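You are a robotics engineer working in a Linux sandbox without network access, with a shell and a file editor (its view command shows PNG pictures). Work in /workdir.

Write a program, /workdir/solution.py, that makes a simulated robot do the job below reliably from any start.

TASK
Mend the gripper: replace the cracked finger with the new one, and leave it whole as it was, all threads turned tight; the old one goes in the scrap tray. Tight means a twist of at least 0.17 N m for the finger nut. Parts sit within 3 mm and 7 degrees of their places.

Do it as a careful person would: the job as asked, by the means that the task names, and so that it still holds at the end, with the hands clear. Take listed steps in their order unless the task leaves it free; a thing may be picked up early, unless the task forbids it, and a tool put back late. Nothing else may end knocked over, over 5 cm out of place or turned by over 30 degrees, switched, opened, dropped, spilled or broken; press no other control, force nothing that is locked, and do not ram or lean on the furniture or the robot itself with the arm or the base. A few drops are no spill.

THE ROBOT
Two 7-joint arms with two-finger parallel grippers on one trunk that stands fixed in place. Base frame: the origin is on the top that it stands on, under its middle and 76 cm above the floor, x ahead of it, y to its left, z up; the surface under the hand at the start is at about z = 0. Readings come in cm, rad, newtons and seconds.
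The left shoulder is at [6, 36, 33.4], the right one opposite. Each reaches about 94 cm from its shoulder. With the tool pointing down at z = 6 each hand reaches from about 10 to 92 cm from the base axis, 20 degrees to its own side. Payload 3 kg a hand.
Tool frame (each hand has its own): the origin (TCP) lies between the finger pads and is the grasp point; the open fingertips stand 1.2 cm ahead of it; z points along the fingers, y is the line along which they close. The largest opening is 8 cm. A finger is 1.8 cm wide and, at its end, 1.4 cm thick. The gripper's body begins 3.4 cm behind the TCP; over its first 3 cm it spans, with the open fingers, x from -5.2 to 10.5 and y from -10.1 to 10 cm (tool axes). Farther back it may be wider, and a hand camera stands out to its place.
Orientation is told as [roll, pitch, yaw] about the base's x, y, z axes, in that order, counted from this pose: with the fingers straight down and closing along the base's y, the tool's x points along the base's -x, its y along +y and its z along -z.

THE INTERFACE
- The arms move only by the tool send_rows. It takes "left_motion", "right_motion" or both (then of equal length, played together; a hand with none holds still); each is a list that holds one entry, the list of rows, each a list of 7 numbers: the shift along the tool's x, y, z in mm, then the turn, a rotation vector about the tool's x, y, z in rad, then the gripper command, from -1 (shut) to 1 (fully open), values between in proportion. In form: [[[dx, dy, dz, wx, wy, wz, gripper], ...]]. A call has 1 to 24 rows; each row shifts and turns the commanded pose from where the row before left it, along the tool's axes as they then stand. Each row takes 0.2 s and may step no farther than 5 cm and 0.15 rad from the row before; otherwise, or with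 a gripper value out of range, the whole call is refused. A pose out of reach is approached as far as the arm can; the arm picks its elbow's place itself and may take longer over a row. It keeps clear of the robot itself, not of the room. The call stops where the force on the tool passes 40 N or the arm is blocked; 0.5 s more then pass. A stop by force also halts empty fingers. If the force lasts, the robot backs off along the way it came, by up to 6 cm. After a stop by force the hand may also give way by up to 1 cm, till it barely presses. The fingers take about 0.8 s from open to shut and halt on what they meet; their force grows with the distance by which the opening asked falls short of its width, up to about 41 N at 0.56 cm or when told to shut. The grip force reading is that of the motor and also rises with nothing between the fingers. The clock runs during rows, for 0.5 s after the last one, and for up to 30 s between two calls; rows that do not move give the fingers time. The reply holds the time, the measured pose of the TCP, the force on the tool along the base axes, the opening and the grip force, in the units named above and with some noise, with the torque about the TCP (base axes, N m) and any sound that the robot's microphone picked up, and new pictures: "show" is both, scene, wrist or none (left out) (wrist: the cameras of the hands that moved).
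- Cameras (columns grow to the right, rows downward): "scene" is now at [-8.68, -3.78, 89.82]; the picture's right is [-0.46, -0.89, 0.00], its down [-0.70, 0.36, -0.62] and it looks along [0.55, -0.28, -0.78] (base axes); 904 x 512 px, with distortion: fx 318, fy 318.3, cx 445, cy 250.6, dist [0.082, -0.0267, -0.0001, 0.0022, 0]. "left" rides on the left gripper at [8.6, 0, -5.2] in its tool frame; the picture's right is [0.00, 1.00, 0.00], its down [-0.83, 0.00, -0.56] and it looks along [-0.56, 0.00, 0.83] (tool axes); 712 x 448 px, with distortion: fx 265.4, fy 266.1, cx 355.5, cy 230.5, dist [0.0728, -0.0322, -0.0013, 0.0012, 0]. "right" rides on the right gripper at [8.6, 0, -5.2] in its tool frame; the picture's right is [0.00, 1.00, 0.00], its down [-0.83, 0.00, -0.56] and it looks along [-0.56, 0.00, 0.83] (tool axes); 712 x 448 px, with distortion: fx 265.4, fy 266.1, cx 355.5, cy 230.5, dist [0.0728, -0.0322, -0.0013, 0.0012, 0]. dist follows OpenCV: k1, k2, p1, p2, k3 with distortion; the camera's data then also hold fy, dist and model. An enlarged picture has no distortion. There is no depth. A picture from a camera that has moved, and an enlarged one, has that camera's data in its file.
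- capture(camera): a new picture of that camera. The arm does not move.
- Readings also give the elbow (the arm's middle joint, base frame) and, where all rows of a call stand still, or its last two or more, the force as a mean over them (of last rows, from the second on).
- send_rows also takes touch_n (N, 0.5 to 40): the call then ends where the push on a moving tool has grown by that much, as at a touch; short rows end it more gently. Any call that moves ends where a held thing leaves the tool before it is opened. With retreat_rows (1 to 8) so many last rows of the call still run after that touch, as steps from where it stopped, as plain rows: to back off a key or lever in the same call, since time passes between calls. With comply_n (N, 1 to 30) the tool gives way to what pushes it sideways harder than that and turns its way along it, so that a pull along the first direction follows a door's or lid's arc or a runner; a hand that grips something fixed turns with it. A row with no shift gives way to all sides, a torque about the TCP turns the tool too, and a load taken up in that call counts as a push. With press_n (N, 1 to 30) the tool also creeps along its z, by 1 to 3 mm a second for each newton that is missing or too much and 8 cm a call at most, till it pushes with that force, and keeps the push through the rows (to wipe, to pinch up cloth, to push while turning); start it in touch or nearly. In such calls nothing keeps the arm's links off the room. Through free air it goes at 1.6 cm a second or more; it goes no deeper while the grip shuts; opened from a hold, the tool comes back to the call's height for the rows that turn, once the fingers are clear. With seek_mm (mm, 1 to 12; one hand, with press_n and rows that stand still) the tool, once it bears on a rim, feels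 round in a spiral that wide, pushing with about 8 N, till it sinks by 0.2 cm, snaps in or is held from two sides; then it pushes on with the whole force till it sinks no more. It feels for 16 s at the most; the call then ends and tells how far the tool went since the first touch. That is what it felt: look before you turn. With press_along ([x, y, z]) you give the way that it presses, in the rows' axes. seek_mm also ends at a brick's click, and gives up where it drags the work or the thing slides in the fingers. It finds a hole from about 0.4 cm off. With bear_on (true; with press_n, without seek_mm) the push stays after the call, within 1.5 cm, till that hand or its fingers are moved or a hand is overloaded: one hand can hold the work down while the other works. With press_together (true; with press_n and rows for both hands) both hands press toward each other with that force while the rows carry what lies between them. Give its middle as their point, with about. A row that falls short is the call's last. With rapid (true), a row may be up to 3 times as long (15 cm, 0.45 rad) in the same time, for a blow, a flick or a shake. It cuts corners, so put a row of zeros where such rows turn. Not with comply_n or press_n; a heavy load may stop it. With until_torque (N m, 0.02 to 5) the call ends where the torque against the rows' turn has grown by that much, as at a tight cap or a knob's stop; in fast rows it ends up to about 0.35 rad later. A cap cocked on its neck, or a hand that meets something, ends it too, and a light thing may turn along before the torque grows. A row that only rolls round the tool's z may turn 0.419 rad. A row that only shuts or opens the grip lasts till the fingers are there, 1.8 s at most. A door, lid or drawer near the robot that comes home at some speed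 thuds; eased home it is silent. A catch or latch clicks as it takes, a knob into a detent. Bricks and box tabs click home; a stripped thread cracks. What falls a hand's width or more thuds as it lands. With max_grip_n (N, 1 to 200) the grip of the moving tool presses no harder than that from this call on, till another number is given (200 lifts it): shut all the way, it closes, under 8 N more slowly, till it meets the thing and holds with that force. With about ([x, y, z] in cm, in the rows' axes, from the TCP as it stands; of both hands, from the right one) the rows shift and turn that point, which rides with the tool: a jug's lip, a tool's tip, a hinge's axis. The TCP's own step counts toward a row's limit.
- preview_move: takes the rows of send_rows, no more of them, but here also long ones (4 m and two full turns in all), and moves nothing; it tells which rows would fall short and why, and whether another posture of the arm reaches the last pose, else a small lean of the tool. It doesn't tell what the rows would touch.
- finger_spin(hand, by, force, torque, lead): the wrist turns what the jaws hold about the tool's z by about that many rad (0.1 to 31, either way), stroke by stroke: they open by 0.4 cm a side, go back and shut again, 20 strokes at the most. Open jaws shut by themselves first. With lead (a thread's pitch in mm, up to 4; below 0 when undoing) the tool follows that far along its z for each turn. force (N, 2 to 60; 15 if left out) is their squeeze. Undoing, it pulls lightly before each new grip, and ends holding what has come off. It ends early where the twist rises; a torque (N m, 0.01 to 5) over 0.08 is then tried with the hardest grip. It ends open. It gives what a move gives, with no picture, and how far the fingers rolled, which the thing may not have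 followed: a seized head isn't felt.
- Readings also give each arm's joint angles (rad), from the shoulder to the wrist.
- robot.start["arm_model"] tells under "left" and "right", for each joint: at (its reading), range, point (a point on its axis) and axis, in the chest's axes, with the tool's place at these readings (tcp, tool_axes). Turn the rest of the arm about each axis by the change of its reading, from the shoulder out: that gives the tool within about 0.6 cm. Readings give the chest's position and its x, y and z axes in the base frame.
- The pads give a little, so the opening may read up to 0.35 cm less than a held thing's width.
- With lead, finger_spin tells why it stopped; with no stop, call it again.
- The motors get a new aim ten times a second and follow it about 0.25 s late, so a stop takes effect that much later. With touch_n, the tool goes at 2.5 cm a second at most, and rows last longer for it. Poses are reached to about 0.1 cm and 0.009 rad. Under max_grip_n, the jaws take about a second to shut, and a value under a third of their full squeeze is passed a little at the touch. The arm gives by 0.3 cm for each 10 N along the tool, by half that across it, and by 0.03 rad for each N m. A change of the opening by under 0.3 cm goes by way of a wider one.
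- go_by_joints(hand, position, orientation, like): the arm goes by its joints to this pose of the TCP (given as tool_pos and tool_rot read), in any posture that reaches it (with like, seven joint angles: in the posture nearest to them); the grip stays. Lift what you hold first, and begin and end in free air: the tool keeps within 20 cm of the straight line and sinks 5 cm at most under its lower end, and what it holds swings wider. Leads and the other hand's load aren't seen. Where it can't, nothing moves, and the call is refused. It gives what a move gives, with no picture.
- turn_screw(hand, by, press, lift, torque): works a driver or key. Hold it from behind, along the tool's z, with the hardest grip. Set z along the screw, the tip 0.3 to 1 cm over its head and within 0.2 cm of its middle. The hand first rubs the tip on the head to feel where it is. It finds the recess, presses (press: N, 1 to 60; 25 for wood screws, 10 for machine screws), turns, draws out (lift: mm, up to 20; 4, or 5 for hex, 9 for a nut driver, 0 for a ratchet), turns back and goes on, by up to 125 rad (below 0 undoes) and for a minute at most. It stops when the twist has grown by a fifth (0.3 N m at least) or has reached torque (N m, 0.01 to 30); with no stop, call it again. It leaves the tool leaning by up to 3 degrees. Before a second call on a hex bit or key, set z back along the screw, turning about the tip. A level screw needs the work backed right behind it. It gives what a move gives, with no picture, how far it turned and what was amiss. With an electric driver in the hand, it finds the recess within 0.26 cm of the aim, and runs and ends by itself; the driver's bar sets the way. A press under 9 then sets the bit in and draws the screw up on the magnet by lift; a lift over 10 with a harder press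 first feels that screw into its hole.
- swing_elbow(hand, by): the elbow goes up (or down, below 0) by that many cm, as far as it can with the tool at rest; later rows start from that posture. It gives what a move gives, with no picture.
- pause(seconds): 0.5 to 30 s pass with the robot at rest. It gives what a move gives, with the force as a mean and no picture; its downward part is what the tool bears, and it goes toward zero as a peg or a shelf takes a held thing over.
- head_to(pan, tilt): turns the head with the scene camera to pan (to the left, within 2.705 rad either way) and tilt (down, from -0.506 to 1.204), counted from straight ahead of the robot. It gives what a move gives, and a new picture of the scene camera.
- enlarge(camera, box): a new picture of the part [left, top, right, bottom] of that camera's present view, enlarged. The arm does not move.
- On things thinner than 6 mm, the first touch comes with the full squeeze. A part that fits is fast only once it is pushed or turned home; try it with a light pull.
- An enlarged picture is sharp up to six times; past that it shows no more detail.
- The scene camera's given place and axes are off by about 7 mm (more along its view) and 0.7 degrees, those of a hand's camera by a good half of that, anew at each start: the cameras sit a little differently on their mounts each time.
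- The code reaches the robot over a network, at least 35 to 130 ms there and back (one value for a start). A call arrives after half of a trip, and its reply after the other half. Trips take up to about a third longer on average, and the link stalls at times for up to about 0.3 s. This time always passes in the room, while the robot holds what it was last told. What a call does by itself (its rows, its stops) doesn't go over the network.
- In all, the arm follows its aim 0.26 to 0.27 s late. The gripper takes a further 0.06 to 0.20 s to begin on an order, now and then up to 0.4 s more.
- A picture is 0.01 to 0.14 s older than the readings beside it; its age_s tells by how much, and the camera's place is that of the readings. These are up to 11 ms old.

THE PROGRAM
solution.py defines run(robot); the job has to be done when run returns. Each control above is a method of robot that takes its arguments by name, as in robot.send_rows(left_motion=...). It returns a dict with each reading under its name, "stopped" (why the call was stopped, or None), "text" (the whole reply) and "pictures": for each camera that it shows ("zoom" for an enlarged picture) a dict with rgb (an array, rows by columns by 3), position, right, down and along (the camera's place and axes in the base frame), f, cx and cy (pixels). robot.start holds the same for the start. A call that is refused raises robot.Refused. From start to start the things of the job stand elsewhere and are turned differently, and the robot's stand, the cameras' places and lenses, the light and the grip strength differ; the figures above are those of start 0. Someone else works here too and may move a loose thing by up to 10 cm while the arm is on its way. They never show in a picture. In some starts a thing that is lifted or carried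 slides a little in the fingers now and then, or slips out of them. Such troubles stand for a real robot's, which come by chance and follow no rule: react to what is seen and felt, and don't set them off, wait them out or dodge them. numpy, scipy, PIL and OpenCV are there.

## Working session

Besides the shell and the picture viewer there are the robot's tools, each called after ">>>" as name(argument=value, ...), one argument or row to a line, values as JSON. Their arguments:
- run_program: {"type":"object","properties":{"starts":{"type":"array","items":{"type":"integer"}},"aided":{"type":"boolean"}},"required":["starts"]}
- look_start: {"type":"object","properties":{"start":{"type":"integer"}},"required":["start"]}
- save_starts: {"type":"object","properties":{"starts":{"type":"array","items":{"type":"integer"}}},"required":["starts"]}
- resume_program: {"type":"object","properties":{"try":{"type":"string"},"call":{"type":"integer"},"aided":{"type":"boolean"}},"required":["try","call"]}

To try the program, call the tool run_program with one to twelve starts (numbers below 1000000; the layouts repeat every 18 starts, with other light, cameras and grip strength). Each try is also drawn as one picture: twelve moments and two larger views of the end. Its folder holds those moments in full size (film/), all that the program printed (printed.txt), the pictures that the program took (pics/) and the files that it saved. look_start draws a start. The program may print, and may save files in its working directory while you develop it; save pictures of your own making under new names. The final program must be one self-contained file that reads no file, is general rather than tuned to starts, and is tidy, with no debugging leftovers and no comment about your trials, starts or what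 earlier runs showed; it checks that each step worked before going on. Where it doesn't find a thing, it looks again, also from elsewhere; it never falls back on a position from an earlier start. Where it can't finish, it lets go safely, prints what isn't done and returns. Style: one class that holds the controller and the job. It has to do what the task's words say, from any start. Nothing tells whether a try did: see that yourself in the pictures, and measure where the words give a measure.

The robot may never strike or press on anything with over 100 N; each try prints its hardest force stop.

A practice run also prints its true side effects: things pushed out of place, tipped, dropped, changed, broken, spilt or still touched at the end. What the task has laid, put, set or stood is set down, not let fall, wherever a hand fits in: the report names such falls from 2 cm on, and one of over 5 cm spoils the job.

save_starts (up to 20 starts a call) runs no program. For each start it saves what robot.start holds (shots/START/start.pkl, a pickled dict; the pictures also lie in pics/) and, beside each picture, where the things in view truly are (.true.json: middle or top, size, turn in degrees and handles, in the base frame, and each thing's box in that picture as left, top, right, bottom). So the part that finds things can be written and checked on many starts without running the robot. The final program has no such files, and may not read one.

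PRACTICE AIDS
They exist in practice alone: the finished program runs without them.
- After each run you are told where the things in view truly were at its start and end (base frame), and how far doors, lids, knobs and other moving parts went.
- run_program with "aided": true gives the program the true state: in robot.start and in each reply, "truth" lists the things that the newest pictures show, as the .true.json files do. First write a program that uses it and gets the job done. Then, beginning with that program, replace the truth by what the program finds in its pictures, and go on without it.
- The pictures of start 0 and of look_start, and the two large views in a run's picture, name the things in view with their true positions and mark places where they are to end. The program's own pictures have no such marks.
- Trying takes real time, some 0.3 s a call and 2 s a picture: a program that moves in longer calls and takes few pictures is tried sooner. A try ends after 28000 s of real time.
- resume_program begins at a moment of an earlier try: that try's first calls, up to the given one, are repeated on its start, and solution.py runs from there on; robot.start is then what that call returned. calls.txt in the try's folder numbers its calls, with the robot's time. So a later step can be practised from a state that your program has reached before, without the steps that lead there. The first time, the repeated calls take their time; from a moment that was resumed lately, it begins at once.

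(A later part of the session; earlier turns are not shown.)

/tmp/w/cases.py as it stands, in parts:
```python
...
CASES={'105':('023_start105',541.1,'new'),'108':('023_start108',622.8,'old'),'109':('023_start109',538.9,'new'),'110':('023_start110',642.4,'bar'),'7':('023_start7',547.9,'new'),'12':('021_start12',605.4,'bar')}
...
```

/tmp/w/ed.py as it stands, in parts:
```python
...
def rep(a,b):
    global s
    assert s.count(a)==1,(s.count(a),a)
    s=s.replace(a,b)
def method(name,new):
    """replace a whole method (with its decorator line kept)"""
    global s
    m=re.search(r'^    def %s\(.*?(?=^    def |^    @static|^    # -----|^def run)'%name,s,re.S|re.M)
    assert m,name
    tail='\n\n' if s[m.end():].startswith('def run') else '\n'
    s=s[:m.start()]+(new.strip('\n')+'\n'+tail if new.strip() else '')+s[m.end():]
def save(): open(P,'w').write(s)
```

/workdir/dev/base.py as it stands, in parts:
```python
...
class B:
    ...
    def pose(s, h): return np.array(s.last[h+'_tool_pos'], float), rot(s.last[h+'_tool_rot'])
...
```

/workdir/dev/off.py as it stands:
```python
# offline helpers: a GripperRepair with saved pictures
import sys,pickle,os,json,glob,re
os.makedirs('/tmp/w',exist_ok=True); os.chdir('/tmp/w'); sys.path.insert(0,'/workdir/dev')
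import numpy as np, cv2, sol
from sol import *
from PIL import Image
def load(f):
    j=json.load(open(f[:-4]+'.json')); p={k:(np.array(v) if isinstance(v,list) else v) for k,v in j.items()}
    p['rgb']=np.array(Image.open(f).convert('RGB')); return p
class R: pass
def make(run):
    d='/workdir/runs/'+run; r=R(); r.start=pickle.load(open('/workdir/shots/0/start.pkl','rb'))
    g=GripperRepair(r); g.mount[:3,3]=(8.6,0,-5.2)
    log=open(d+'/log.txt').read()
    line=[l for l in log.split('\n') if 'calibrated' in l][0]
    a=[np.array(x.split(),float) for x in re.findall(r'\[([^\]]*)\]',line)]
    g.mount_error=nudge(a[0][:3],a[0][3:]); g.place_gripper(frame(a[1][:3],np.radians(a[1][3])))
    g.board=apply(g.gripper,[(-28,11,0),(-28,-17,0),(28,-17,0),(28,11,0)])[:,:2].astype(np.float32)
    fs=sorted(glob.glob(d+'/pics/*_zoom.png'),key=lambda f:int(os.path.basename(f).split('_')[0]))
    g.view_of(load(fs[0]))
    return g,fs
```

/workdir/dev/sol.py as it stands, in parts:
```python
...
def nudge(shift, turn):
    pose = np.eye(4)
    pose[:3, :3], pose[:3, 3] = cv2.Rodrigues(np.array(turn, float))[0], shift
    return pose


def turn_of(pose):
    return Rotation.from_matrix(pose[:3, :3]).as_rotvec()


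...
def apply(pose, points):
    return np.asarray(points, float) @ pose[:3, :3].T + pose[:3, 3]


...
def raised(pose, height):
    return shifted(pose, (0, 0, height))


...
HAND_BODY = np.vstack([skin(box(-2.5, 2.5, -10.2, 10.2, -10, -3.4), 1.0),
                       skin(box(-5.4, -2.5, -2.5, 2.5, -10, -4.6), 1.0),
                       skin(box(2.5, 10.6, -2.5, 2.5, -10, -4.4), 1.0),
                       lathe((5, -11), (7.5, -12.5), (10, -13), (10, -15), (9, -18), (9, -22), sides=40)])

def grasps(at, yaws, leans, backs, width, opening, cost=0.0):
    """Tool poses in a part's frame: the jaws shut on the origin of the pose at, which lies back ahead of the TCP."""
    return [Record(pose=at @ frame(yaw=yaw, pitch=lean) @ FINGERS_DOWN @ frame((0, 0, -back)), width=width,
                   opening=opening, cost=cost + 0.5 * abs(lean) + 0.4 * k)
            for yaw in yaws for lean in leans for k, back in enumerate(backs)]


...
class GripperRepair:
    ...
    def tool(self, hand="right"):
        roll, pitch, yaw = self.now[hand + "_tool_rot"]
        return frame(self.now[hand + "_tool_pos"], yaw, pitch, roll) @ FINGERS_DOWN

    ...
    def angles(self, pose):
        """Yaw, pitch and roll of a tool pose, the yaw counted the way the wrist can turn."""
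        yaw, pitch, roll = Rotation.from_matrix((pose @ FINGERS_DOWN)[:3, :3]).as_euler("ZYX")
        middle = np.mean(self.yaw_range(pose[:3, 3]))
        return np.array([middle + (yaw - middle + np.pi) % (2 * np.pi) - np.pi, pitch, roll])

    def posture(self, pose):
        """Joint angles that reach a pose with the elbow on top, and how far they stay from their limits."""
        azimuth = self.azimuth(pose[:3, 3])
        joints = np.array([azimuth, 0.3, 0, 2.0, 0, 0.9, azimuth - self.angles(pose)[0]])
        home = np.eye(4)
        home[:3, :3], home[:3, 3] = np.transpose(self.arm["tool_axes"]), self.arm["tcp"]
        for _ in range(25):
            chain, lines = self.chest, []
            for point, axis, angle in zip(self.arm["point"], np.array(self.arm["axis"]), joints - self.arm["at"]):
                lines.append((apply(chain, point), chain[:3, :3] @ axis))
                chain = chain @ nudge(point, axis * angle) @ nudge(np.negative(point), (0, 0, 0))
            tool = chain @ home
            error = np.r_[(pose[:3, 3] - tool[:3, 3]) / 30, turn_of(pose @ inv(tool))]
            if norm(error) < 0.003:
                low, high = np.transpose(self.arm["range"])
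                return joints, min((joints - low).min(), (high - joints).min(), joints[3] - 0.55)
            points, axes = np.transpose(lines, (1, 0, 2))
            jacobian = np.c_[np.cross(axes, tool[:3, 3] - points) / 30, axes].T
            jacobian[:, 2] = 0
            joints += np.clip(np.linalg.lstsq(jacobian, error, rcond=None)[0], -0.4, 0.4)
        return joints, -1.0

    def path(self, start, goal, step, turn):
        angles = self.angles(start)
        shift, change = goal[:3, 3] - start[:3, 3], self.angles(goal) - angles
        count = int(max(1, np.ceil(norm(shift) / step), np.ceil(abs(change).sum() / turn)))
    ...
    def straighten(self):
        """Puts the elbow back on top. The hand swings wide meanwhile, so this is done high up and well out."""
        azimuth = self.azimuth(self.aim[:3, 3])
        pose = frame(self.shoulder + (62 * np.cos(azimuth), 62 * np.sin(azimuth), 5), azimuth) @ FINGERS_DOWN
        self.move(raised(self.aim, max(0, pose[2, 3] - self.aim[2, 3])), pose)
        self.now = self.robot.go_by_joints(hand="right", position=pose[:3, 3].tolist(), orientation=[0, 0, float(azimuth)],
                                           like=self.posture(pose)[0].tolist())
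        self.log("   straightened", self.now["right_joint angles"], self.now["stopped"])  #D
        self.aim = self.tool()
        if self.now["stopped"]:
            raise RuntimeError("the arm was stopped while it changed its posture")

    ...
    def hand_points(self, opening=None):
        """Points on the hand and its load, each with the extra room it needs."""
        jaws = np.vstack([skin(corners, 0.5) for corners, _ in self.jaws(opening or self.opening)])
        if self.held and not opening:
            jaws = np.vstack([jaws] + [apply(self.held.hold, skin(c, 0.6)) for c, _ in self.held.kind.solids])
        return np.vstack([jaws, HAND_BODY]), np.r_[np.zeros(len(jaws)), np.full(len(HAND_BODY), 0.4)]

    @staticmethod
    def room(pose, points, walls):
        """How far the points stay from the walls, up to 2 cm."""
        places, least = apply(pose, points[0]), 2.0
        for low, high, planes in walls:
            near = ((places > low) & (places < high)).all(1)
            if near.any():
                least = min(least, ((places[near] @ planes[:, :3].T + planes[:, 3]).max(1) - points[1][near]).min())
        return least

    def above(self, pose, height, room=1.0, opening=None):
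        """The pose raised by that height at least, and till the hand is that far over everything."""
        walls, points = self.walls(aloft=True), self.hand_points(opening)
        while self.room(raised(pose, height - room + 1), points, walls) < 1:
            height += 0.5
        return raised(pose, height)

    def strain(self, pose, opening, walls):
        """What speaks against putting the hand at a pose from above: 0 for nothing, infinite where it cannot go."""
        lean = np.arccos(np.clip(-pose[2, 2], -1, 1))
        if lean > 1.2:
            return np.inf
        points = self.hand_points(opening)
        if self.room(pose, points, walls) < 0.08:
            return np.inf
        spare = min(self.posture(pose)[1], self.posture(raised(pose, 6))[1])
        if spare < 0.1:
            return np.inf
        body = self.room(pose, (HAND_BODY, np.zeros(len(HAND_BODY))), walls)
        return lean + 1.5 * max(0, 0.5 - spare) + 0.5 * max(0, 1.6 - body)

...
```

```bash
cd /workdir && sed -n 1200,1500p dev/sol.py
```

```text
        if not self.approach(part.pose @ grasp.pose, tolerance=0.05 if mounted else 0.1):
            raise RuntimeError(f"the hand met something on its way to the {part.name}")
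        width = self.shut_jaws(part.kind.force)
        self.log("   shut", part.name, width, self.now["right_gripper_force"], self.now["right_ft_force"])  #D
        if width < 0.5 or (grasp.width and abs(width - grasp.width + 0.05) > 0.35):
            self.open_jaws(grasp.opening)
            raise RuntimeError(f"the jaws missed the {part.name}")
        self.hold(part, grasp)
        lift = self.gripper[2, 3] + STUD_TOP + 0.5 - apply(part.pose, corners_of(part.kind.solids))[:, 2].min()
        if lift < 5 and not self.move(raised(self.aim, max(lift, 0.5)), step=0.3, touch_n=8):
            self.move(part.pose @ grasp.pose, step=0.3, touch_n=6)
            self.release(part)
            self.found(part, part.pose)
            raise RuntimeError(f"the {part.name} sticks on the studs")

    def release(self, part):
        """Opens the jaws and takes them up, clear of the part."""
        part.pose, part.state, self.held = self.tool() @ part.hold, "loose", None
        self.open_jaws(part.grasp.opening)
        self.move(self.above(self.aim, 3), step=2)

    def carry(self, part, goals, short):
        """Takes the held part over a goal that the hand can bring it to, or that short of. Gives the goal or None."""
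        walls = self.walls(sunk=short)
        for _ in range(3):
            goal = self.easiest(goals, part.hold, part.grasp.opening, walls, self.angles(self.aim)[0])[1]
            if goal is None:
                break
            self.travel(self.above(goal @ inv(part.hold), 3, 1.5))
            self.measure_hold(part)
            if self.strain(goal @ inv(part.hold), part.grasp.opening, walls) < np.inf:
                self.log("  carry", part.name, "goal", self.pp(goal), "tool", self.pp(goal @ inv(part.hold) @ FINGERS_DOWN))  #D
                return goal
        return None

    def set_down(self, part, goals):
        """Lowers the held part till the surface takes it, and looks how it stands."""
        goal = self.carry(part, goals, 0.4)
        if goal is None:
            goal = self.carry(part, self.free_spots(part, [part.hold[2, :3]]), 2)
        if goal is None:
            raise RuntimeError(f"there is no room to set the {part.name} down")
        tool = goal @ inv(part.hold)
        self.travel(self.above(tool, 3))
        if self.move(raised(tool, 0.7), step=0.5, touch_n=3):
            self.move(raised(tool, -1.3), step=0.12, touch_n=2.5)
        height = self.tool()[2, 3] - tool[2, 3]
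        self.log("   set down", part.name, round(height, 2), self.now["right_ft_force"])  #D
        if not -1.15 < height < (1.15 if part.grasp.width else 4):
            self.move(self.above(self.aim, 3))
            raise RuntimeError(f"the {part.name} found no footing")
        self.release(part)
        pose = raised(part.pose, goal[2, 3] - part.pose[2, 3])
        support, part.pose = self.refine([self.picture(apply(pose, corners_of(part.kind.solids)), 25)], part, pose)
        if support < 0.55:
            part.state = "lost"

    def slide_on(self, part):
        """Puts the held part on its studs, trying slightly other places where it does not go on."""
        for attempt, offset in enumerate(np.array([(0, 0), (0, 0), (1, 0), (-1, 0), (0, 1), (0, -1)]) * 0.11):
            goal = self.carry(part, self.seats(part), 0.5)
            if goal is None:
                break
            tool = shifted(goal, self.gripper[:3, :3] @ (*offset, 0)) @ inv(part.hold)
            bottom = apply(goal, corners_of(part.kind.solids))[:, 2].min()
            depth, holes = self.gripper[2, 3] + STUD_TOP - bottom, apply(part.hold @ inv(goal), (*goal[:2, 3], bottom))
            self.travel(self.above(tool, 3))
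            if self.approach(raised(tool, depth + 0.25), holes, 0.03):
                for _ in range(4):
                    self.move(raised(self.aim, tool[2, 3] - 0.3 - self.tool()[2, 3]), step=0.15, touch_n=4)
                    left = self.tool()[2, 3] - tool[2, 3]
                    self.log("   slide_on", part.name, offset, "left", round(left, 2), "of", round(depth, 2), self.now["right_ft_force"], (self.tool() - tool)[:2, 3].round(2))  #D
                    if left < 0.2 or left > depth - 0.3:
                        break
                if attempt and left > depth - 0.25 and part is not self.new:
                    self.move(still=2, press_n=5, seek_mm=3, press_along=(-self.aim[2, :3]).round(3).tolist())
                    self.aim = self.tool()
                    left = self.aim[2, 3] - tool[2, 3]
                    self.log("   seek", part.name, "left", round(left, 2), self.now["right_ft_force"], (self.tool() - tool)[:2, 3].round(2))  #D
                if left < min(0.5, depth - 0.25):
                    self.release(part)
                    part.state, part.pose = "mounted", raised(self.gripper @ part.seat, THREAD_LENGTH * (part.kind is NUT))
                    return
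            self.move(raised(self.aim, depth + 1), step=0.5)
        self.set_down(part, self.free_spots(part))
        raise RuntimeError(f"the {part.name} does not go on its studs")

    # ------------------------------------------------------------ the nuts

    def hand_to_nut(self, nut, yaw):
        """Brings the open jaws down round the head of a mounted nut."""
        nut.pose = frame(nut.pose[:3, 3], yaw)
        tool = nut.pose @ NUT.grasps[0].pose
        self.travel(self.above(tool, 3, opening=NUT_OPENING), NUT_OPENING)
        if not self.approach(tool):
            raise RuntimeError("the hand met something on its way to a nut")
        return tool

    def grip_nut(self, force):
        if abs(self.shut_jaws(force) - NUT.grasps[0].width) > 0.25:
            self.open_jaws(NUT_OPENING)
            raise RuntimeError("the jaws missed a nut")

    def regrip(self, angle, tool):
        """Opens, rolls back and centres the jaws on the nut again."""
        self.opening = self.jaw_order = NUT_OPENING
        self.move()
        self.roll(angle)
        error = tool[:3, 3] - self.tool()[:3, 3]
        if norm(error) > 0.1:
            self.move(shifted(self.aim, 0.6 * error))

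    def unscrew(self, nut):
        """Undoes a nut stroke by stroke, and ends holding it."""
        low, high = self.yaw_range(nut.pose[:3, 3])
        tool, lead = self.hand_to_nut(nut, low), (high - low) / (2 * np.pi) * THREAD_PITCH
        rise = (inv(self.gripper) @ nut.pose)[2, 3] - NUT_SEAT
        for stroke in range(int((THREAD_LENGTH - min(rise, THREAD_LENGTH)) / lead) + 3):
            self.grip_nut(NUT.force if stroke else 200)
            self.roll(low - high, -lead)
            self.log("   stroke", stroke, (self.tool() - tool)[:3, 3].round(2), self.now["right_ft_force"], self.now["right_ft_torque"], self.now["right_grip_width"])  #D
            if rise + lead < THREAD_LENGTH + 0.05:
                tool, nut.pose = raised(tool, lead), raised(nut.pose, lead)
            rise += lead
            if rise > THREAD_LENGTH and self.move(raised(self.aim, 1.0), step=0.25, touch_n=4):
                return self.hold(nut, NUT.grasps[0])
            self.regrip(high - low, tool)
        raise RuntimeError("a nut does not come off")

    def run_down(self, nut):
        """Turns a nut down with a light grip till it bears on the clamp bar."""
        low, high = self.yaw_range(nut.pose[:3, 3])
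        tool, seat = self.hand_to_nut(nut, high), (self.gripper @ nut.seat @ NUT.grasps[0].pose)[2, 3]
        for stroke in range(14):
            self.grip_nut(20)
            free = self.roll(high - low, 0.1, until_torque=0.1)
            turned = high - self.angles(self.tool())[0]
            self.log("   stroke", stroke, round(turned, 2), (self.tool() - tool)[:3, 3].round(2), self.now["right_ft_force"], self.now["right_ft_torque"], self.now["right_grip_width"])  #D
            drop = min(turned / (2 * np.pi) * THREAD_PITCH, tool[2, 3] - seat)
            tool, nut.pose = raised(tool, -drop), raised(nut.pose, -drop)
            if not free and turned < 1.2 and tool[2, 3] < seat + 0.2:
                break
            self.regrip(-turned, tool)
        self.open_jaws(NUT_OPENING)
        self.move(self.above(self.aim, 3))
        self.inspect(fresh=nut)
        if (inv(self.gripper) @ nut.pose)[2, 3] > NUT_SEAT + 0.15:
            raise RuntimeError("a nut has not gone down its thread")

    def tighten(self, nut):
        """Turns a nut on in short steps till the twist that it resists with is well over the one asked for.

        Where the pads slip before that, the twist peaks as they ride over the knurl, and those peaks have to do.
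        """
        tool, twists = self.hand_to_nut(nut, np.mean(self.yaw_range(nut.pose[:3, 3])) + 0.8), [0] * 32
        for force, margin in ((TIGHTENING_GRIP, 1.5), (TIGHTENING_GRIP, 1.35), (200, 1.35), (200, 1.2), (200, 1.05)):
            self.grip_nut(force)
            for _ in range(16):
                self.roll(0.08)
                twists.append(self.now["right_ft_torque"][2])
                firm = np.mean(twists[-3:]) > 1.5 * TIGHT and min(twists[-3:]) > TIGHT
                if firm:
                    break
            self.log("   tighten", force, self.now["right_gripper_force"], twists[-16:], round(np.percentile(twists[-32:], 87), 2))  #D
            if firm or np.percentile(twists[-32:], 87) > margin * TIGHT:
                self.open_jaws(NUT_OPENING)
                self.move(self.above(self.aim, 3))
                return
            self.regrip(-16 * 0.08, tool)
        raise RuntimeError("a nut does not come tight")

    # ------------------------------------------------------------ the job

    def take_off(self, part):
        """Takes a part off the gripper and sets it down: the cracked finger in the tray, all else on the board."""
        spots = self.tray_spots if part is self.old else self.free_spots
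        self.review()
        if part.state == "mounted":
            self.inspect(fresh=part)
            if part.kind is NUT:
                self.unscrew(part)
        elif part.state == "loose" and part is not self.old and part.pose[2, 3] < self.level() + 5:
            return
        elif part.state == "loose" and self.in_tray() and not self.plan(part, spots(part), self.all_grasps(part)):
            return
        self.fetch(part, spots)
        self.set_down(part, spots(part))
        if part is self.old:
            self.review()
            if not self.in_tray():
                raise RuntimeError("the cracked finger is not in the tray")

    def in_tray(self):
        corners = apply(inv(self.tray.pose) @ self.old.pose, corners_of(OLD_FINGER.solids))
        return (abs(corners[:, :2]) < corners_of(TRAY.solids)[:, :2].max(0)).all() and corners[:, 2].min() < 1.2

    def put_on(self, part):
        """Puts a part on its studs, and runs a nut down."""
        self.review()
        if part.state == "loose":
            self.inspect()
        if part.state != "mounted":
            self.fetch(part, self.seats)
            self.slide_on(part)
        self.inspect(fresh=part)
        if part.kind is NUT:
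            self.run_down(part)

    def fasten(self, nuts):
        self.inspect(np.sign(nuts[0].seat[0, 3]))
        for nut in nuts:
            self.tighten(nut)

    def check(self):
        """A last look at the mended side and at the tray."""
        self.inspect()
        self.review()
        if not self.in_tray():
            self.take_off(self.old)

    def make_room(self):
        """Takes the left hand out of the way and gives the right arm an upright elbow."""
        start, park = self.tool("left"), self.shoulder * (1, -1, 1) + (39, -6, 9)
        shift = start[:3, :3].T @ (park - start[:3, 3])
        lift = start[:3, :3].T @ (0, 0, max(0, park[2] - start[2, 3]))
        rows = []
        for leg in (lift, shift - lift):
            count = int(norm(leg) // 4) + 1
            rows += [[*map(float, leg * 10 / count), 0, 0, 0, 1]] * count
        self.now = self.robot.send_rows(left_motion=[rows])
        if self.now["stopped"]:
            raise RuntimeError("the left arm was stopped on its way")
        self.straighten()

    def back_off(self):
        """Gets the hand up into free air after a step has failed."""
        if not self.held and self.jaw_order == 0:
            self.open_jaws(min(8, self.now["right_grip_width"] + 1))
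        self.move(self.above(self.aim, 0, room=6), step=1, touch_n=10)

    def run(self):
        steps = [("move the left arm aside", self.make_room), ("find the gripper", self.survey)]
        steps += [(f"take off the {part.name}", self.take_off, part) for part in (*self.nuts, self.bar, self.old)]
        steps += [(f"put on the {part.name}", self.put_on, part) for part in (self.new, self.bar, *self.nuts)]
        steps += [("tighten the new finger's nuts", self.fasten, self.nuts),
                  ("tighten the other finger's nuts", self.fasten, self.far_nuts), ("check the work", self.check)]
        failures = 0
        steps = steps[-getattr(self, "todo", 99):]  #D
        while steps and failures < 8:
            name, step, *arguments = steps[0]
            self.log("STEP", name); dump(self, len(steps))  #D
            try:
                if failures:
                    self.back_off()
                step(*arguments)
                steps, failures = steps[1:], 0
            except (RuntimeError, ValueError, self.robot.Refused) as trouble:
                print(f"While trying to {name}: {trouble}.")
                self.log("TROUBLE", name, trouble)  #D
                if not isinstance(trouble, RuntimeError): import traceback; traceback.print_exc(file=LOG)  #D
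                failures += 1
        self.withdraw()
        print("Not done: " + "; ".join(step[0] for step in steps) + "." if steps else "The gripper is mended.")

    def withdraw(self):
        """Sets down whatever the hand still holds and takes the hand clear."""
        for _ in range(3):
            try:
                self.back_off()
                if self.held:
                    self.set_down(self.held, self.free_spots(self.held))
                self.move(self.above(self.aim, 0, room=12))
                if self.gripper is not None: self.look_down(*self.gripper[:2, 3], 45); self.picture()  #D
                return
            except (RuntimeError, ValueError, self.robot.Refused) as trouble:
                print(f"While taking the hand clear: {trouble}.")


import pickle, io, base64  #D
KINDS = dict(old=OLD_FINGER, new=NEW_FINGER, bar=BAR, nut=NUT, tray=TRAY)  #D
RESUME = None  #D
class P(pickle.Pickler):  #D
    def persistent_id(self, o): return next((k for k, v in KINDS.items() if v is o), None)  #D
class U(pickle.Unpickler):  #D
    def persistent_load(self, k): return KINDS[k]  #D
def dump(g, todo):  #D
    d = {k: v for k, v in g.__dict__.items() if k not in ("robot", "now", "lens")}  #D
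    d["now"] = {k: v for k, v in g.now.items() if k not in ("pictures", "truth")}; d["todo"] = todo  #D
    d["lens"] = {**g.lens, "rgb": g.lens["rgb"].shape}  #D
    with open(f"state{g.now['t']:07.1f}.pkl", "wb") as f: P(f).dump(d)  #D
def restore(data, robot=None):  #D
    g = GripperRepair.__new__(GripperRepair); g.__dict__ = U(io.BytesIO(data)).load(); g.robot = robot  #D
    g.lens["rgb"] = np.zeros(g.lens["rgb"], np.uint8)  #D
    return g  #D
def run(robot):
    if RESUME: return restore(base64.b64decode(RESUME), robot).run()  #D
    GripperRepair(robot).run()
```

```bash
cd /workdir && ls; ls /tmp/w; cat /tmp/w/ed.py; echo ------; cat /tmp/w/cases.py; echo ------; cat /tmp/w/t8.py; echo ------; cat /tmp/w/t7.py; echo -----; cat dev/lg.sh; cat dev/build.py
```

```text
dev
pics
runs
shots
solution.py
start0
a.txt
b.txt
bar_new.txt
bar_old.txt
cases.py
d00000.0_refine0.11.jpg
d00000.0_refine0.13.jpg
d00000.0_refine0.26.jpg
d00000.0_refine0.33.jpg
d00000.0_refine0.78.jpg
d00000.0_refine0.82.jpg
d00000.0_refine0.94.jpg
d00000.0_refine0.95.jpg
d00000.0_refine0.97.jpg
d00000.0_refine0.98.jpg
d00001.0_refine0.64.jpg
d00002.0_refine0.32.jpg
d00002.0_refine0.71.jpg
e1.py
e2.py
e3.py
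e4.py
e5.py
e6.py
ed.py
exp1.py
fin_new.txt
holds.py
i1.txt
i2.txt
l.txt
log.txt
o1.txt
o2.txt
strokes.py
t.py
t10.py
t11.py
t2.py
t3.py
t4.py
t5.py
t6.py
t7.py
t8.py
t9.py
import re
P='/workdir/dev/sol.py'
s=open(P).read()
def rep(a,b):
    global s
    assert s.count(a)==1,(s.count(a),a)
    s=s.replace(a,b)
def method(name,new):
    """replace a whole method (with its decorator line kept)"""
    global s
    m=re.search(r'^    def %s\(.*?(?=^    def |^    @static|^    # -----|^def run)'%name,s,re.S|re.M)
    assert m,name
    tail='\n\n' if s[m.end():].startswith('def run') else '\n'
    s=s[:m.start()]+(new.strip('\n')+'\n'+tail if new.strip() else '')+s[m.end():]
def save(): open(P,'w').write(s)
------
import sys,time; sys.path.insert(0,'/workdir/dev')
from off import *
GripperRepair.log=lambda self,*a: None
CASES={'105':('023_start105',541.1,'new'),'108':('023_start108',622.8,'old'),'109':('023_start109',538.9,'new'),'110':('023_start110',642.4,'bar'),'7':('023_start7',547.9,'new'),'12':('021_start12',605.4,'bar')}
def case(k):
    run,t,name=CASES[k]
    g=restore(open(f'/workdir/runs/{run}/state{t:07.1f}.pkl','rb').read())
    return g,getattr(g,name)
------
from cases import *
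def trial(g,part,goals):
    t=time.time(); chain=''
    for attempt in range(7):
        if part.kind is not NUT or tilt_of(part)<0.5 or attempt>4:
            gr=g.plan(part,goals(part),g.all_grasps(part) if part is g.old else part.kind.grasps)
            if gr is not None: chain+='D%.0f'%np.degrees(np.arccos(-gr.pose[2,2])); break
        d=g.righting(part); chain+='R' if d else 'S'; d=d or g.shifting(part)
        if not d: chain+='-FAIL'; break
        gr,spots=d; part.state='held'
        goal=g.easiest(spots,inv(gr.pose),gr.opening,g.walls(sunk=0.4),0)[1]; part.state='loose'
        down=-goal[2,:3]
        best=max(((np.dot(down,turn[:3,:3]@np.array(r)/norm(r)),turn[:3,:3]@np.array(r)) for r in part.kind.rests for turn in part.kind.turns),key=first)[1]
        d=goal[:3,:3]@best/norm(best); ax=np.cross(d,(0,0,-1)); 
        R=nudge((0,0,0),ax/max(norm(ax),1e-9)*np.arccos(np.clip(-d[2],-1,1)))
        mid=apply(goal,part.kind.middle); p=R@goal; p=shifted(p,mid-apply(p,part.kind.middle))
        part.pose=raised(p,g.level()-apply(p,corners_of(part.kind.solids))[:,2].min())
        if chain.endswith('SSS'): chain+='-LOOP'; break
    else: chain+='-LOOP'
    return f'{chain}({time.time()-t:.0f}s)'
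if __name__=='__main__':
  for k in CASES:
    g,part=case(k)
    print(k,part.name,len(g.all_grasps(part)),len(g.free_spots(part))//8,g.in_tray(),trial(g,part,g.tray_spots if part is g.old else g.seats),flush=True)
------
from cases import *
from collections import Counter
for k in CASES:
    g,part=case(k); walls=g.walls(); c=Counter(); ok=[]
    for gr in g.all_grasps(part):
        pose=part.pose@gr.pose
        lean=np.arccos(np.clip(-pose[2,2],-1,1))
        if lean>1.2: c['lean']+=1; continue
        pts=g.hand_points(gr.opening); n=len(pts[0])-len(HAND_BODY)
        if g.room(pose,(pts[0][:n],pts[1][:n]),walls)<0.08: c['jaws']+=1; continue
        if g.room(pose,(pts[0][n:],pts[1][n:]),walls)<0.08: c['body']+=1; continue
        if g.strain(pose,gr.opening,walls)==np.inf: c['arm']+=1; continue
        c['ok']+=1
    print(k,part.name,apply(inv(g.gripper),apply(part.pose,part.kind.middle)).round(1),dict(c),'spots',len(g.free_spots(part))//8)
-----
#!/bin/bash
# lg.sh run from to [width]
awk -v a=$2 -v b=$3 '$1>=a && $1<=b' /workdir/runs/$1/log.txt | grep -v '\.\.  \[.stops so far' | sed -e 's/stopped in row \([0-9]*\) (right hand): the force on the tool changed by as much as was asked[^[]*\[\]/touch \1/' -e 's/stopped in row \([0-9]*\) (right hand): the torque grew[^[]*\[\]/torque \1/' -e 's/np.float64//g' -e 's/array//g' -e 's/  */ /g' | cut -c1-${4:-200}
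import sys,base64,re
src=open('/workdir/dev/sol.py').read()
if len(sys.argv)>1 and sys.argv[1]=='final':
    src=''.join(l for l in src.splitlines(True) if not l.rstrip().endswith('#D'))
if len(sys.argv)>1 and sys.argv[1]=='resume':   # resume RUN TIME
    d='/workdir/runs/'+sys.argv[2]; t=float(sys.argv[3])
    src=src.replace('RESUME = None','RESUME = %r'%base64.b64encode(open(f'{d}/state{t:07.1f}.pkl','rb').read()).decode())
    print('call',[l.strip() for l in open(d+'/calls.txt') if re.match(r'\d+ [\d.]+ s',l) and float(l.split()[1])<=t+0.01][-1])
if len(sys.argv)>1 and sys.argv[1]=='inject':
    src=src.replace('INJECT = 0 ','INJECT = %s '%sys.argv[2])
open('/workdir/solution.py','w').write(src)
compile(src,'solution.py','exec'); print(len(src.splitlines()),'lines')
```

```bash
cd /workdir && python3 -c "
import pickle,numpy as np
np.set_printoptions(precision=3,suppress=True)
import glob
f=sorted(glob.glob('shots/*/start.pkl'))[0]
s=pickle.load(open(f,'rb'))
a=s['arm_model']['right']
for k,v in a.items(): print(k,np.array(v))
print(s['right_elbow'], s['right_joint angles'])
"; ls runs 2>/dev/null | tail -40
```

```text
at [-0.162 -0.749  0.068  2.778  0.052  1.111 -0.135]
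range [[-2.862  2.862]
 [-1.728  1.728]
 [-2.862  2.862]
 [ 0.105  3.037]
 [-2.862  2.862]
 [-0.576  3.124]
 [-3.648  2.077]]
point [[  6.   -36.     0.  ]
 [  6.   -36.     0.  ]
 [-15.22 -32.53  23.16]
 [ -9.18 -32.95  28.76]
 [ 28.6  -37.66  19.11]
 [ 28.6  -37.66  19.11]
 [ 37.32 -38.84   8.41]]
axis [[ 0.     0.     1.   ]
 [ 0.162  0.987  0.   ]
 [-0.672  0.11   0.733]
 [ 0.112  0.993 -0.046]
 [ 0.888 -0.121 -0.444]
 [ 0.135  0.991  0.   ]
 [-0.     0.    -1.   ]]
slides [False False False False False False False]
tcp [ 37.32 -38.84  -1.59]
tool_axes [[-1.  0.  0.]
 [ 0.  1.  0.]
 [-0.  0. -1.]]
[-9.38, -32.99, 62.14] [-0.162, -0.749, 0.068, 2.779, 0.052, 1.112, -0.136]
021_start7
021_start8
021_start9
022_start7
023_start100
023_start101
023_start102
023_start103
023_start104
023_start105
023_start106
023_start107
023_start108
023_start109
023_start110
023_start7
024_start111
024_start112
024_start113
024_start114
024_start115
024_start116
024_start117
024_start118
024_start119
024_start12
024_start120
024_start7
025_start121
025_start122
025_start123
025_start124
025_start125
025_start126
025_start127
025_start128
025_start129
025_start130
025_start131
025_start132
```

```bash
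cd /workdir && for r in 121 126 129; do echo == $r; grep -n "TROUBLE\|INJECT\|FOUND" runs/025_start$r/log.txt | cut -c1-200 | tail -12; ls runs/025_start$r/state* | tail -3; done; cat dev/off.py
```

```text
== 121
140:  426.6 TROUBLE take off the cracked finger the cracked finger was dropped on purpose
161:  444.3   FOUND cracked finger loose [ 48.68 -29.83  17.61] [ 49.18 -27.67  15.82  84.88 -11.23  -7.85]
222:  581.2 INJECT clamp bar [11.7  1.8  3.5]
225:  586.7 TROUBLE put on the clamp bar the clamp bar was dropped on purpose
243:  605.7   FOUND clamp bar loose [ 59.31 -16.01   1.44] [ 59.32 -16.     0.84  45.65  -0.72  -0.23]
253:  616.6 TROUBLE put on the clamp bar the hand cannot get at the clamp bar
269:  644.1 TROUBLE put on the clamp bar the hand cannot get at the clamp bar
285:  672.2 TROUBLE put on the clamp bar the hand cannot get at the clamp bar
301:  700.8 TROUBLE put on the clamp bar the hand cannot get at the clamp bar
319:  732.4 TROUBLE put on the clamp bar the hand cannot get at the clamp bar
335:  760.1 TROUBLE put on the clamp bar the hand cannot get at the clamp bar
353:  791.1 TROUBLE put on the clamp bar the hand cannot get at the clamp bar
runs/025_start121/state00700.8.pkl
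runs/025_start121/state00732.4.pkl
runs/025_start121/state00760.1.pkl
== 126
136:  416.5 INJECT cracked finger [-5.  -0.2  9.9]
138:  419.9 TROUBLE take off the cracked finger the cracked finger was dropped on purpose
159:  436.9   FOUND cracked finger loose [ 49.07 -29.76  17.59] [ 49.64 -27.63  15.79  83.42 -10.8   -8.44]
218:  567.0 TROUBLE put on the clamp bar the jaws missed the clamp bar
236:  590.2   FOUND clamp bar loose [ 63.56 -18.79   1.5 ] [ 63.57 -18.78   0.9   44.15  -1.3   -0.27]
246:  600.1 TROUBLE put on the clamp bar the hand cannot get at the clamp bar
262:  631.0 TROUBLE put on the clamp bar the hand cannot get at the clamp bar
278:  661.3 TROUBLE put on the clamp bar the hand cannot get at the clamp bar
294:  690.4 TROUBLE put on the clamp bar the hand cannot get at the clamp bar
312:  723.6 TROUBLE put on the clamp bar the hand cannot get at the clamp bar
328:  753.6 TROUBLE put on the clamp bar the hand cannot get at the clamp bar
346:  786.8 TROUBLE put on the clamp bar the hand cannot get at the clamp bar
runs/025_start126/state00690.4.pkl
runs/025_start126/state00723.6.pkl
runs/025_start126/state00753.6.pkl
== 129
120:  371.5 TROUBLE take off the clamp bar the clamp bar was dropped on purpose
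138:  390.7   FOUND clamp bar loose [65.05 -4.44  1.51] [65.05 -4.45  0.91 46.25  0.69 -0.72]
205:  542.1 INJECT clamp bar [11.7  1.7  3.8]
208:  547.1 TROUBLE put on the clamp bar the clamp bar was dropped on purpose
226:  566.7   FOUND clamp bar loose [ 59.43 -16.14   1.49] [ 59.44 -16.14   0.89  46.46  -0.42  -0.41]
236:  576.8 TROUBLE put on the clamp bar the hand cannot get at the clamp bar
252:  603.1 TROUBLE put on the clamp bar the hand cannot get at the clamp bar
268:  629.2 TROUBLE put on the clamp bar the hand cannot get at the clamp bar
284:  656.5 TROUBLE put on the clamp bar the hand cannot get at the clamp bar
302:  687.4 TROUBLE put on the clamp bar the hand cannot get at the clamp bar
318:  713.6 TROUBLE put on the clamp bar the hand cannot get at the clamp bar
336:  744.0 TROUBLE put on the clamp bar the hand cannot get at the clamp bar
runs/025_start129/state00656.5.pkl
runs/025_start129/state00687.4.pkl
runs/025_start129/state00713.6.pkl
# offline helpers: a GripperRepair with saved pictures
import sys,pickle,os,json,glob,re
os.makedirs('/tmp/w',exist_ok=True); os.chdir('/tmp/w'); sys.path.insert(0,'/workdir/dev')
import numpy as np, cv2, sol
from sol import *
from PIL import Image
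def load(f):
    j=json.load(open(f[:-4]+'.json')); p={k:(np.array(v) if isinstance(v,list) else v) for k,v in j.items()}
    p['rgb']=np.array(Image.open(f).convert('RGB')); return p
class R: pass
def make(run):
    d='/workdir/runs/'+run; r=R(); r.start=pickle.load(open('/workdir/shots/0/start.pkl','rb'))
    g=GripperRepair(r); g.mount[:3,3]=(8.6,0,-5.2)
    log=open(d+'/log.txt').read()
    line=[l for l in log.split('\n') if 'calibrated' in l][0]
    a=[np.array(x.split(),float) for x in re.findall(r'\[([^\]]*)\]',line)]
    g.mount_error=nudge(a[0][:3],a[0][3:]); g.place_gripper(frame(a[1][:3],np.radians(a[1][3])))
    g.board=apply(g.gripper,[(-28,11,0),(-28,-17,0),(28,-17,0),(28,11,0)])[:,:2].astype(np.float32)
    fs=sorted(glob.glob(d+'/pics/*_zoom.png'),key=lambda f:int(os.path.basename(f).split('_')[0]))
    g.view_of(load(fs[0]))
    return g,fs
```

```bash
cd /workdir && grep -h "approach" runs/024_*/log.txt | awk '{print $NF}' | sort -n | awk '{a[NR]=$1} END{print NR, a[1], a[int(NR*0.02)], a[int(NR*0.1)], a[int(NR*0.5)], a[int(NR*0.9)], a[int(NR*0.98)], a[NR]}'; grep -c straightened runs/024_*/log.txt; python3 - <<'E'
import json,glob
for f in sorted(glob.glob('/workdir/shots/*/pics/*scene*.true.json')+glob.glob('/workdir/shots/*/*scene*.true.json'))[:18]:
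    d=json.load(open(f))
    d=d if isinstance(d,list) else d.get('things',d)
    for x in d:
        if 'leaflet' in x['name']: print(f.split('/')[3],{k:v for k,v in x.items() if k in('centre','size','yaw','tilt')})
E
grep -h " board \[" runs/024_*/log.txt | cut -c1-330 | head -3
```

```text
231 -0.656 -0.635 -0.433 -0.031 0.194 0.332 0.363
runs/024_start111/log.txt:2
runs/024_start112/log.txt:3
runs/024_start113/log.txt:3
runs/024_start114/log.txt:3
runs/024_start115/log.txt:2
runs/024_start116/log.txt:2
runs/024_start117/log.txt:2
runs/024_start118/log.txt:2
runs/024_start119/log.txt:3
runs/024_start12/log.txt:1
runs/024_start120/log.txt:2
runs/024_start7/log.txt:3
0 {'centre': [27.4, -4.4, 13.3], 'size': [42.0, 19.3, 26.5], 'yaw': 30.0, 'tilt': 0}
1 {'centre': [28.8, -5.3, 13.3], 'size': [42.0, 19.3, 26.5], 'yaw': 56.0, 'tilt': 0}
10 {'centre': [28.6, -4.9, 13.3], 'size': [42.0, 19.3, 26.5], 'yaw': 42.0, 'tilt': 0}
11 {'centre': [30.1, -3.6, 13.3], 'size': [42.0, 19.3, 26.5], 'yaw': 37.0, 'tilt': 0}
12 {'centre': [27.9, -2.0, 13.3], 'size': [42.0, 19.3, 26.5], 'yaw': 34.0, 'tilt': 0}
13 {'centre': [24.5, -7.0, 13.3], 'size': [42.0, 19.3, 26.5], 'yaw': 52.0, 'tilt': 0}
14 {'centre': [29.8, -1.5, 13.3], 'size': [42.0, 19.3, 26.5], 'yaw': 46.0, 'tilt': 0}
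15 {'centre': [26.8, -1.5, 13.3], 'size': [42.0, 19.3, 26.5], 'yaw': 32.0, 'tilt': 0}
16 {'centre': [41.7, -3.5, 13.3], 'size': [42.0, 19.3, 26.5], 'yaw': 44.0, 'tilt': 0}
17 {'centre': [27.0, -5.9, 13.3], 'size': [42.0, 19.3, 26.5], 'yaw': 48.0, 'tilt': 0}
2 {'centre': [42.3, -3.7, 13.3], 'size': [42.0, 19.3, 26.5], 'yaw': 45.0, 'tilt': 0}
3 {'centre': [23.6, -7.4, 13.3], 'size': [42.0, 19.3, 26.5], 'yaw': 33.0, 'tilt': 0}
4 {'centre': [25.5, -5.4, 13.3], 'size': [42.0, 19.3, 26.5], 'yaw': 30.0, 'tilt': 0}
6 {'centre': [26.3, -7.7, 13.3], 'size': [42.0, 19.3, 26.5], 'yaw': 51.0, 'tilt': 0}
7 {'centre': [22.4, -5.6, 13.3], 'size': [42.0, 19.3, 26.5], 'yaw': 41.0, 'tilt': 0}
8 {'centre': [26.4, -1.6, 13.3], 'size': [42.0, 19.3, 26.5], 'yaw': 41.0, 'tilt': 0}
   11.6   board [[-28.0, 11.0], [-28.0, -16.5], [27.5, -16.5], [27.5, 11.0]] 1.0 723.75 [[-31.5, 35.0], [-31.5, 33.0], [-31.0, 31.5], [-30.0, 29.0], [-28.5, 28.5], [-15.0, 25.5], [8.0, 20.5], [10.5, 20.5], [11.0, 21.0], [11.5, 22.0], [17.5, 38.0], [19.5, 43.5], [19.5, 45.0], [-24.5, 45.0], [-25.0, 44.5], [-28.5, 39.5]]
   10.8   board [[-27.5, 11.0], [-27.5, -16.5], [27.5, -16.5], [27.5, 11.0]] 1.0 751.75 [[10.0, 20.0], [13.0, 20.0], [15.0, 24.0], [23.5, 43.5], [23.5, 45.0], [-22.5, 45.0], [-25.0, 44.0], [-26.0, 43.0], [-29.0, 39.0], [-29.0, 35.0], [-27.5, 30.5], [-26.5, 29.5], [-23.0, 28.5], [-11.5, 25.5]]
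   12.5   board [[-28.0, 10.5], [-28.0, -17.0], [27.5, -17.0], [27.5, 10.5]] 1.0 676.5 [[-19.5, 26.5], [16.0, 26.0], [19.0, 26.0], [19.5, 26.5], [20.5, 28.5], [25.0, 39.0], [26.0, 43.5], [26.0, 45.0], [-17.0, 45.0], [-26.0, 44.5], [-26.5, 43.5], [-26.5, 40.0], [-25.5, 37.0], [-22.5, 28.5], [-22.0, 27.5], [-21.5, 27.0]]
```

```bash
cd /workdir && cat > /tmp/w/e7.py <<'E'
exec(open('/tmp/w/ed.py').read())
method('posture','''
    def posture(self, pose):
        """The arm at a pose with its elbow on top: its joint angles, how far they stay from their limits, its elbow,
        and balls (centres, radii) that cover its links."""
        azimuth = self.azimuth(pose[:3, 3])
        joints = np.array([azimuth, 0.3, 0, 2.0, 0, 0.9, azimuth - self.angles(pose)[0]])
        home, spare = np.eye(4), -1.0
        home[:3, :3], home[:3, 3] = np.transpose(self.arm["tool_axes"]), self.arm["tcp"]
        for _ in range(25):
            chain, lines = self.chest, []
            for point, axis, angle in zip(self.arm["point"], np.array(self.arm["axis"]), joints - self.arm["at"]):
                lines.append((apply(chain, point), chain[:3, :3] @ axis))
                chain = chain @ nudge(point, axis * angle) @ nudge(np.negative(point), (0, 0, 0))
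            tool, (points, axes) = chain @ home, np.transpose(lines, (1, 0, 2))
            error = np.r_[(pose[:3, 3] - tool[:3, 3]) / 30, turn_of(pose @ inv(tool))]
            if norm(error) < 0.003:
                low, high = np.transpose(self.arm["range"])
                spare = min((joints - low).min(), (high - joints).min(), joints[3] - 0.55)
                break
            jacobian = np.c_[np.cross(axes, tool[:3, 3] - points) / 30, axes].T
            jacobian[:, 2] = 0
            joints += np.clip(np.linalg.lstsq(jacobian, error, rcond=None)[0], -0.4, 0.4)
        return Record(joints=joints, spare=spare, elbow=points[3],
                      links=(points[5] + FOREARM[:, :2] @ axes[4:6], FOREARM[:, 2]))
''')
rep('''

def grasps(at''','''# Balls round the wrist and the forearm: offsets from the wrist along the fifth and sixth joints' axes, and radius.
FOREARM = np.array([(0, 0, 5.5), (0, 3.5, 5.5), (0, 7.5, 5.5), (-7, 8, 4.5), (-14, 7, 4.5), (-22, 0, 6.5), (-30, 0, 6.5)])


def grasps(at''')
s=s.replace('self.posture(pose)[0].tolist()','self.posture(pose).joints.tolist()')
s=re.sub(r'self\.posture\((pose|tool)\)\[1\]',r'self.posture(\1).spare',s)
method('room','''
    def room(pose, points, walls):
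        """How far the points, each with the room that it needs, stay from the walls; up to 2 cm."""
        places, needs, least = apply(pose, points[0]), points[1], 2.0
        lows, highs = places - needs[:, None], places + needs[:, None]
        for low, high, planes in walls:
            near = ((highs > low) & (lows < high)).all(1)
            if near.any():
                least = min(least, ((places[near] @ planes[:, :3].T + planes[:, 3]).max(1) - needs[near]).min())
        return least

    def arm_room(self, pose, walls):
        return self.room(np.eye(4), self.posture(pose).links, walls)
''')
method('strain','''
    def strain(self, pose, opening, walls):
        """What speaks against putting the hand at a pose from above: 0 for nothing, infinite where it cannot go."""
        lean = np.arccos(np.clip(-pose[2, 2], -1, 1))
        if lean > 1.2 or self.room(pose, self.hand_points(opening), walls) < 0.08:
            return np.inf
        arm = self.posture(pose)
        spare, links = min(arm.spare, self.posture(raised(pose, 6)).spare), self.room(np.eye(4), arm.links, walls)
        if spare < 0.1 or links < 0.3:
            return np.inf
        body = self.room(pose, (HAND_BODY, np.zeros(len(HAND_BODY))), walls)
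        return lean + 0.3 * abs(arm.joints[4]) + 1.5 * max(0, 0.5 - spare) + 0.5 * max(0, 1.6 - body) + 0.6 * (2 - links)
''')
save()
E
python3 /tmp/w/e7.py; grep -n "posture(" dev/sol.py
cat >> /tmp/w/cases.py <<'E'
CASES.update({'121':('025_start121',616.6,'bar'),'126':('025_start126',600.1,'bar'),'129':('025_start129',576.8,'bar')})
E
cd /tmp/w && time python3 t7.py && time python3 t8.py
```

```text
268:    def posture(self, pose):
365:                                           like=self.posture(pose).joints.tolist())
395:            if all(self.posture(pose).spare > 0 for pose in poses[3::4]):
471:        return self.room(np.eye(4), self.posture(pose).links, walls)
485:        arm = self.posture(pose)
486:        spare, links = min(arm.spare, self.posture(raised(pose, 6)).spare), self.room(np.eye(4), arm.links, walls)
770:            if self.posture(pose).spare > 0.15:
784:                if self.room(tool, points, walls) > 1 and self.posture(tool).spare > 0.15:
950:            if self.posture(pose).spare < 0.1:
105 new finger [-2.1 -8.  -5.5] {'lean': 48, 'jaws': 1035, 'body': 311, 'ok': 50} spots 13
108 cracked finger [-21.1  -6.   -5. ] {'lean': 48, 'jaws': 324, 'body': 600, 'ok': 382, 'arm': 87} spots 1
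109 new finger [13.4 -1.3 -5.9] {'jaws': 842, 'lean': 16, 'body': 31, 'ok': 9} spots 6
110 clamp bar [10.6 -4.4 -7.5] {'jaws': 666, 'body': 246, 'ok': 2} spots 24
7 new finger [17.6  2.6 -6.1] {'lean': 60, 'jaws': 428, 'body': 598, 'ok': 188, 'arm': 143} spots 18
12 clamp bar [12.9  3.2 -8.1] {'jaws': 696, 'body': 168, 'ok': 5, 'arm': 3} spots 24
121 clamp bar [11.7  1.9 -8.1] {'body': 38, 'jaws': 822} spots 24
126 clamp bar [12.5 -2.8 -8.1] {'body': 70, 'jaws': 790} spots 24
129 clamp bar [11.6  1.8 -8.1] {'body': 38, 'jaws': 828} spots 24
105 new finger 1444 13 True SD66(13s)
108 cracked finger 1441 1 True D87(7s)
109 new finger 898 6 True SD0(14s)
110 clamp bar 914 24 True SD11(5s)
7 new finger 1417 18 True SD66(8s)
12 clamp bar 872 24 True SD11(5s)
121 clamp bar 860 24 True S-FAIL(7s)
126 clamp bar 860 24 True S-FAIL(10s)
129 clamp bar 866 24 True S-FAIL(5s)
real	0m16.320s
user	0m16.347s
sys	0m0.084s

real	1m15.202s
user	1m15.289s
sys	0m0.080s
```

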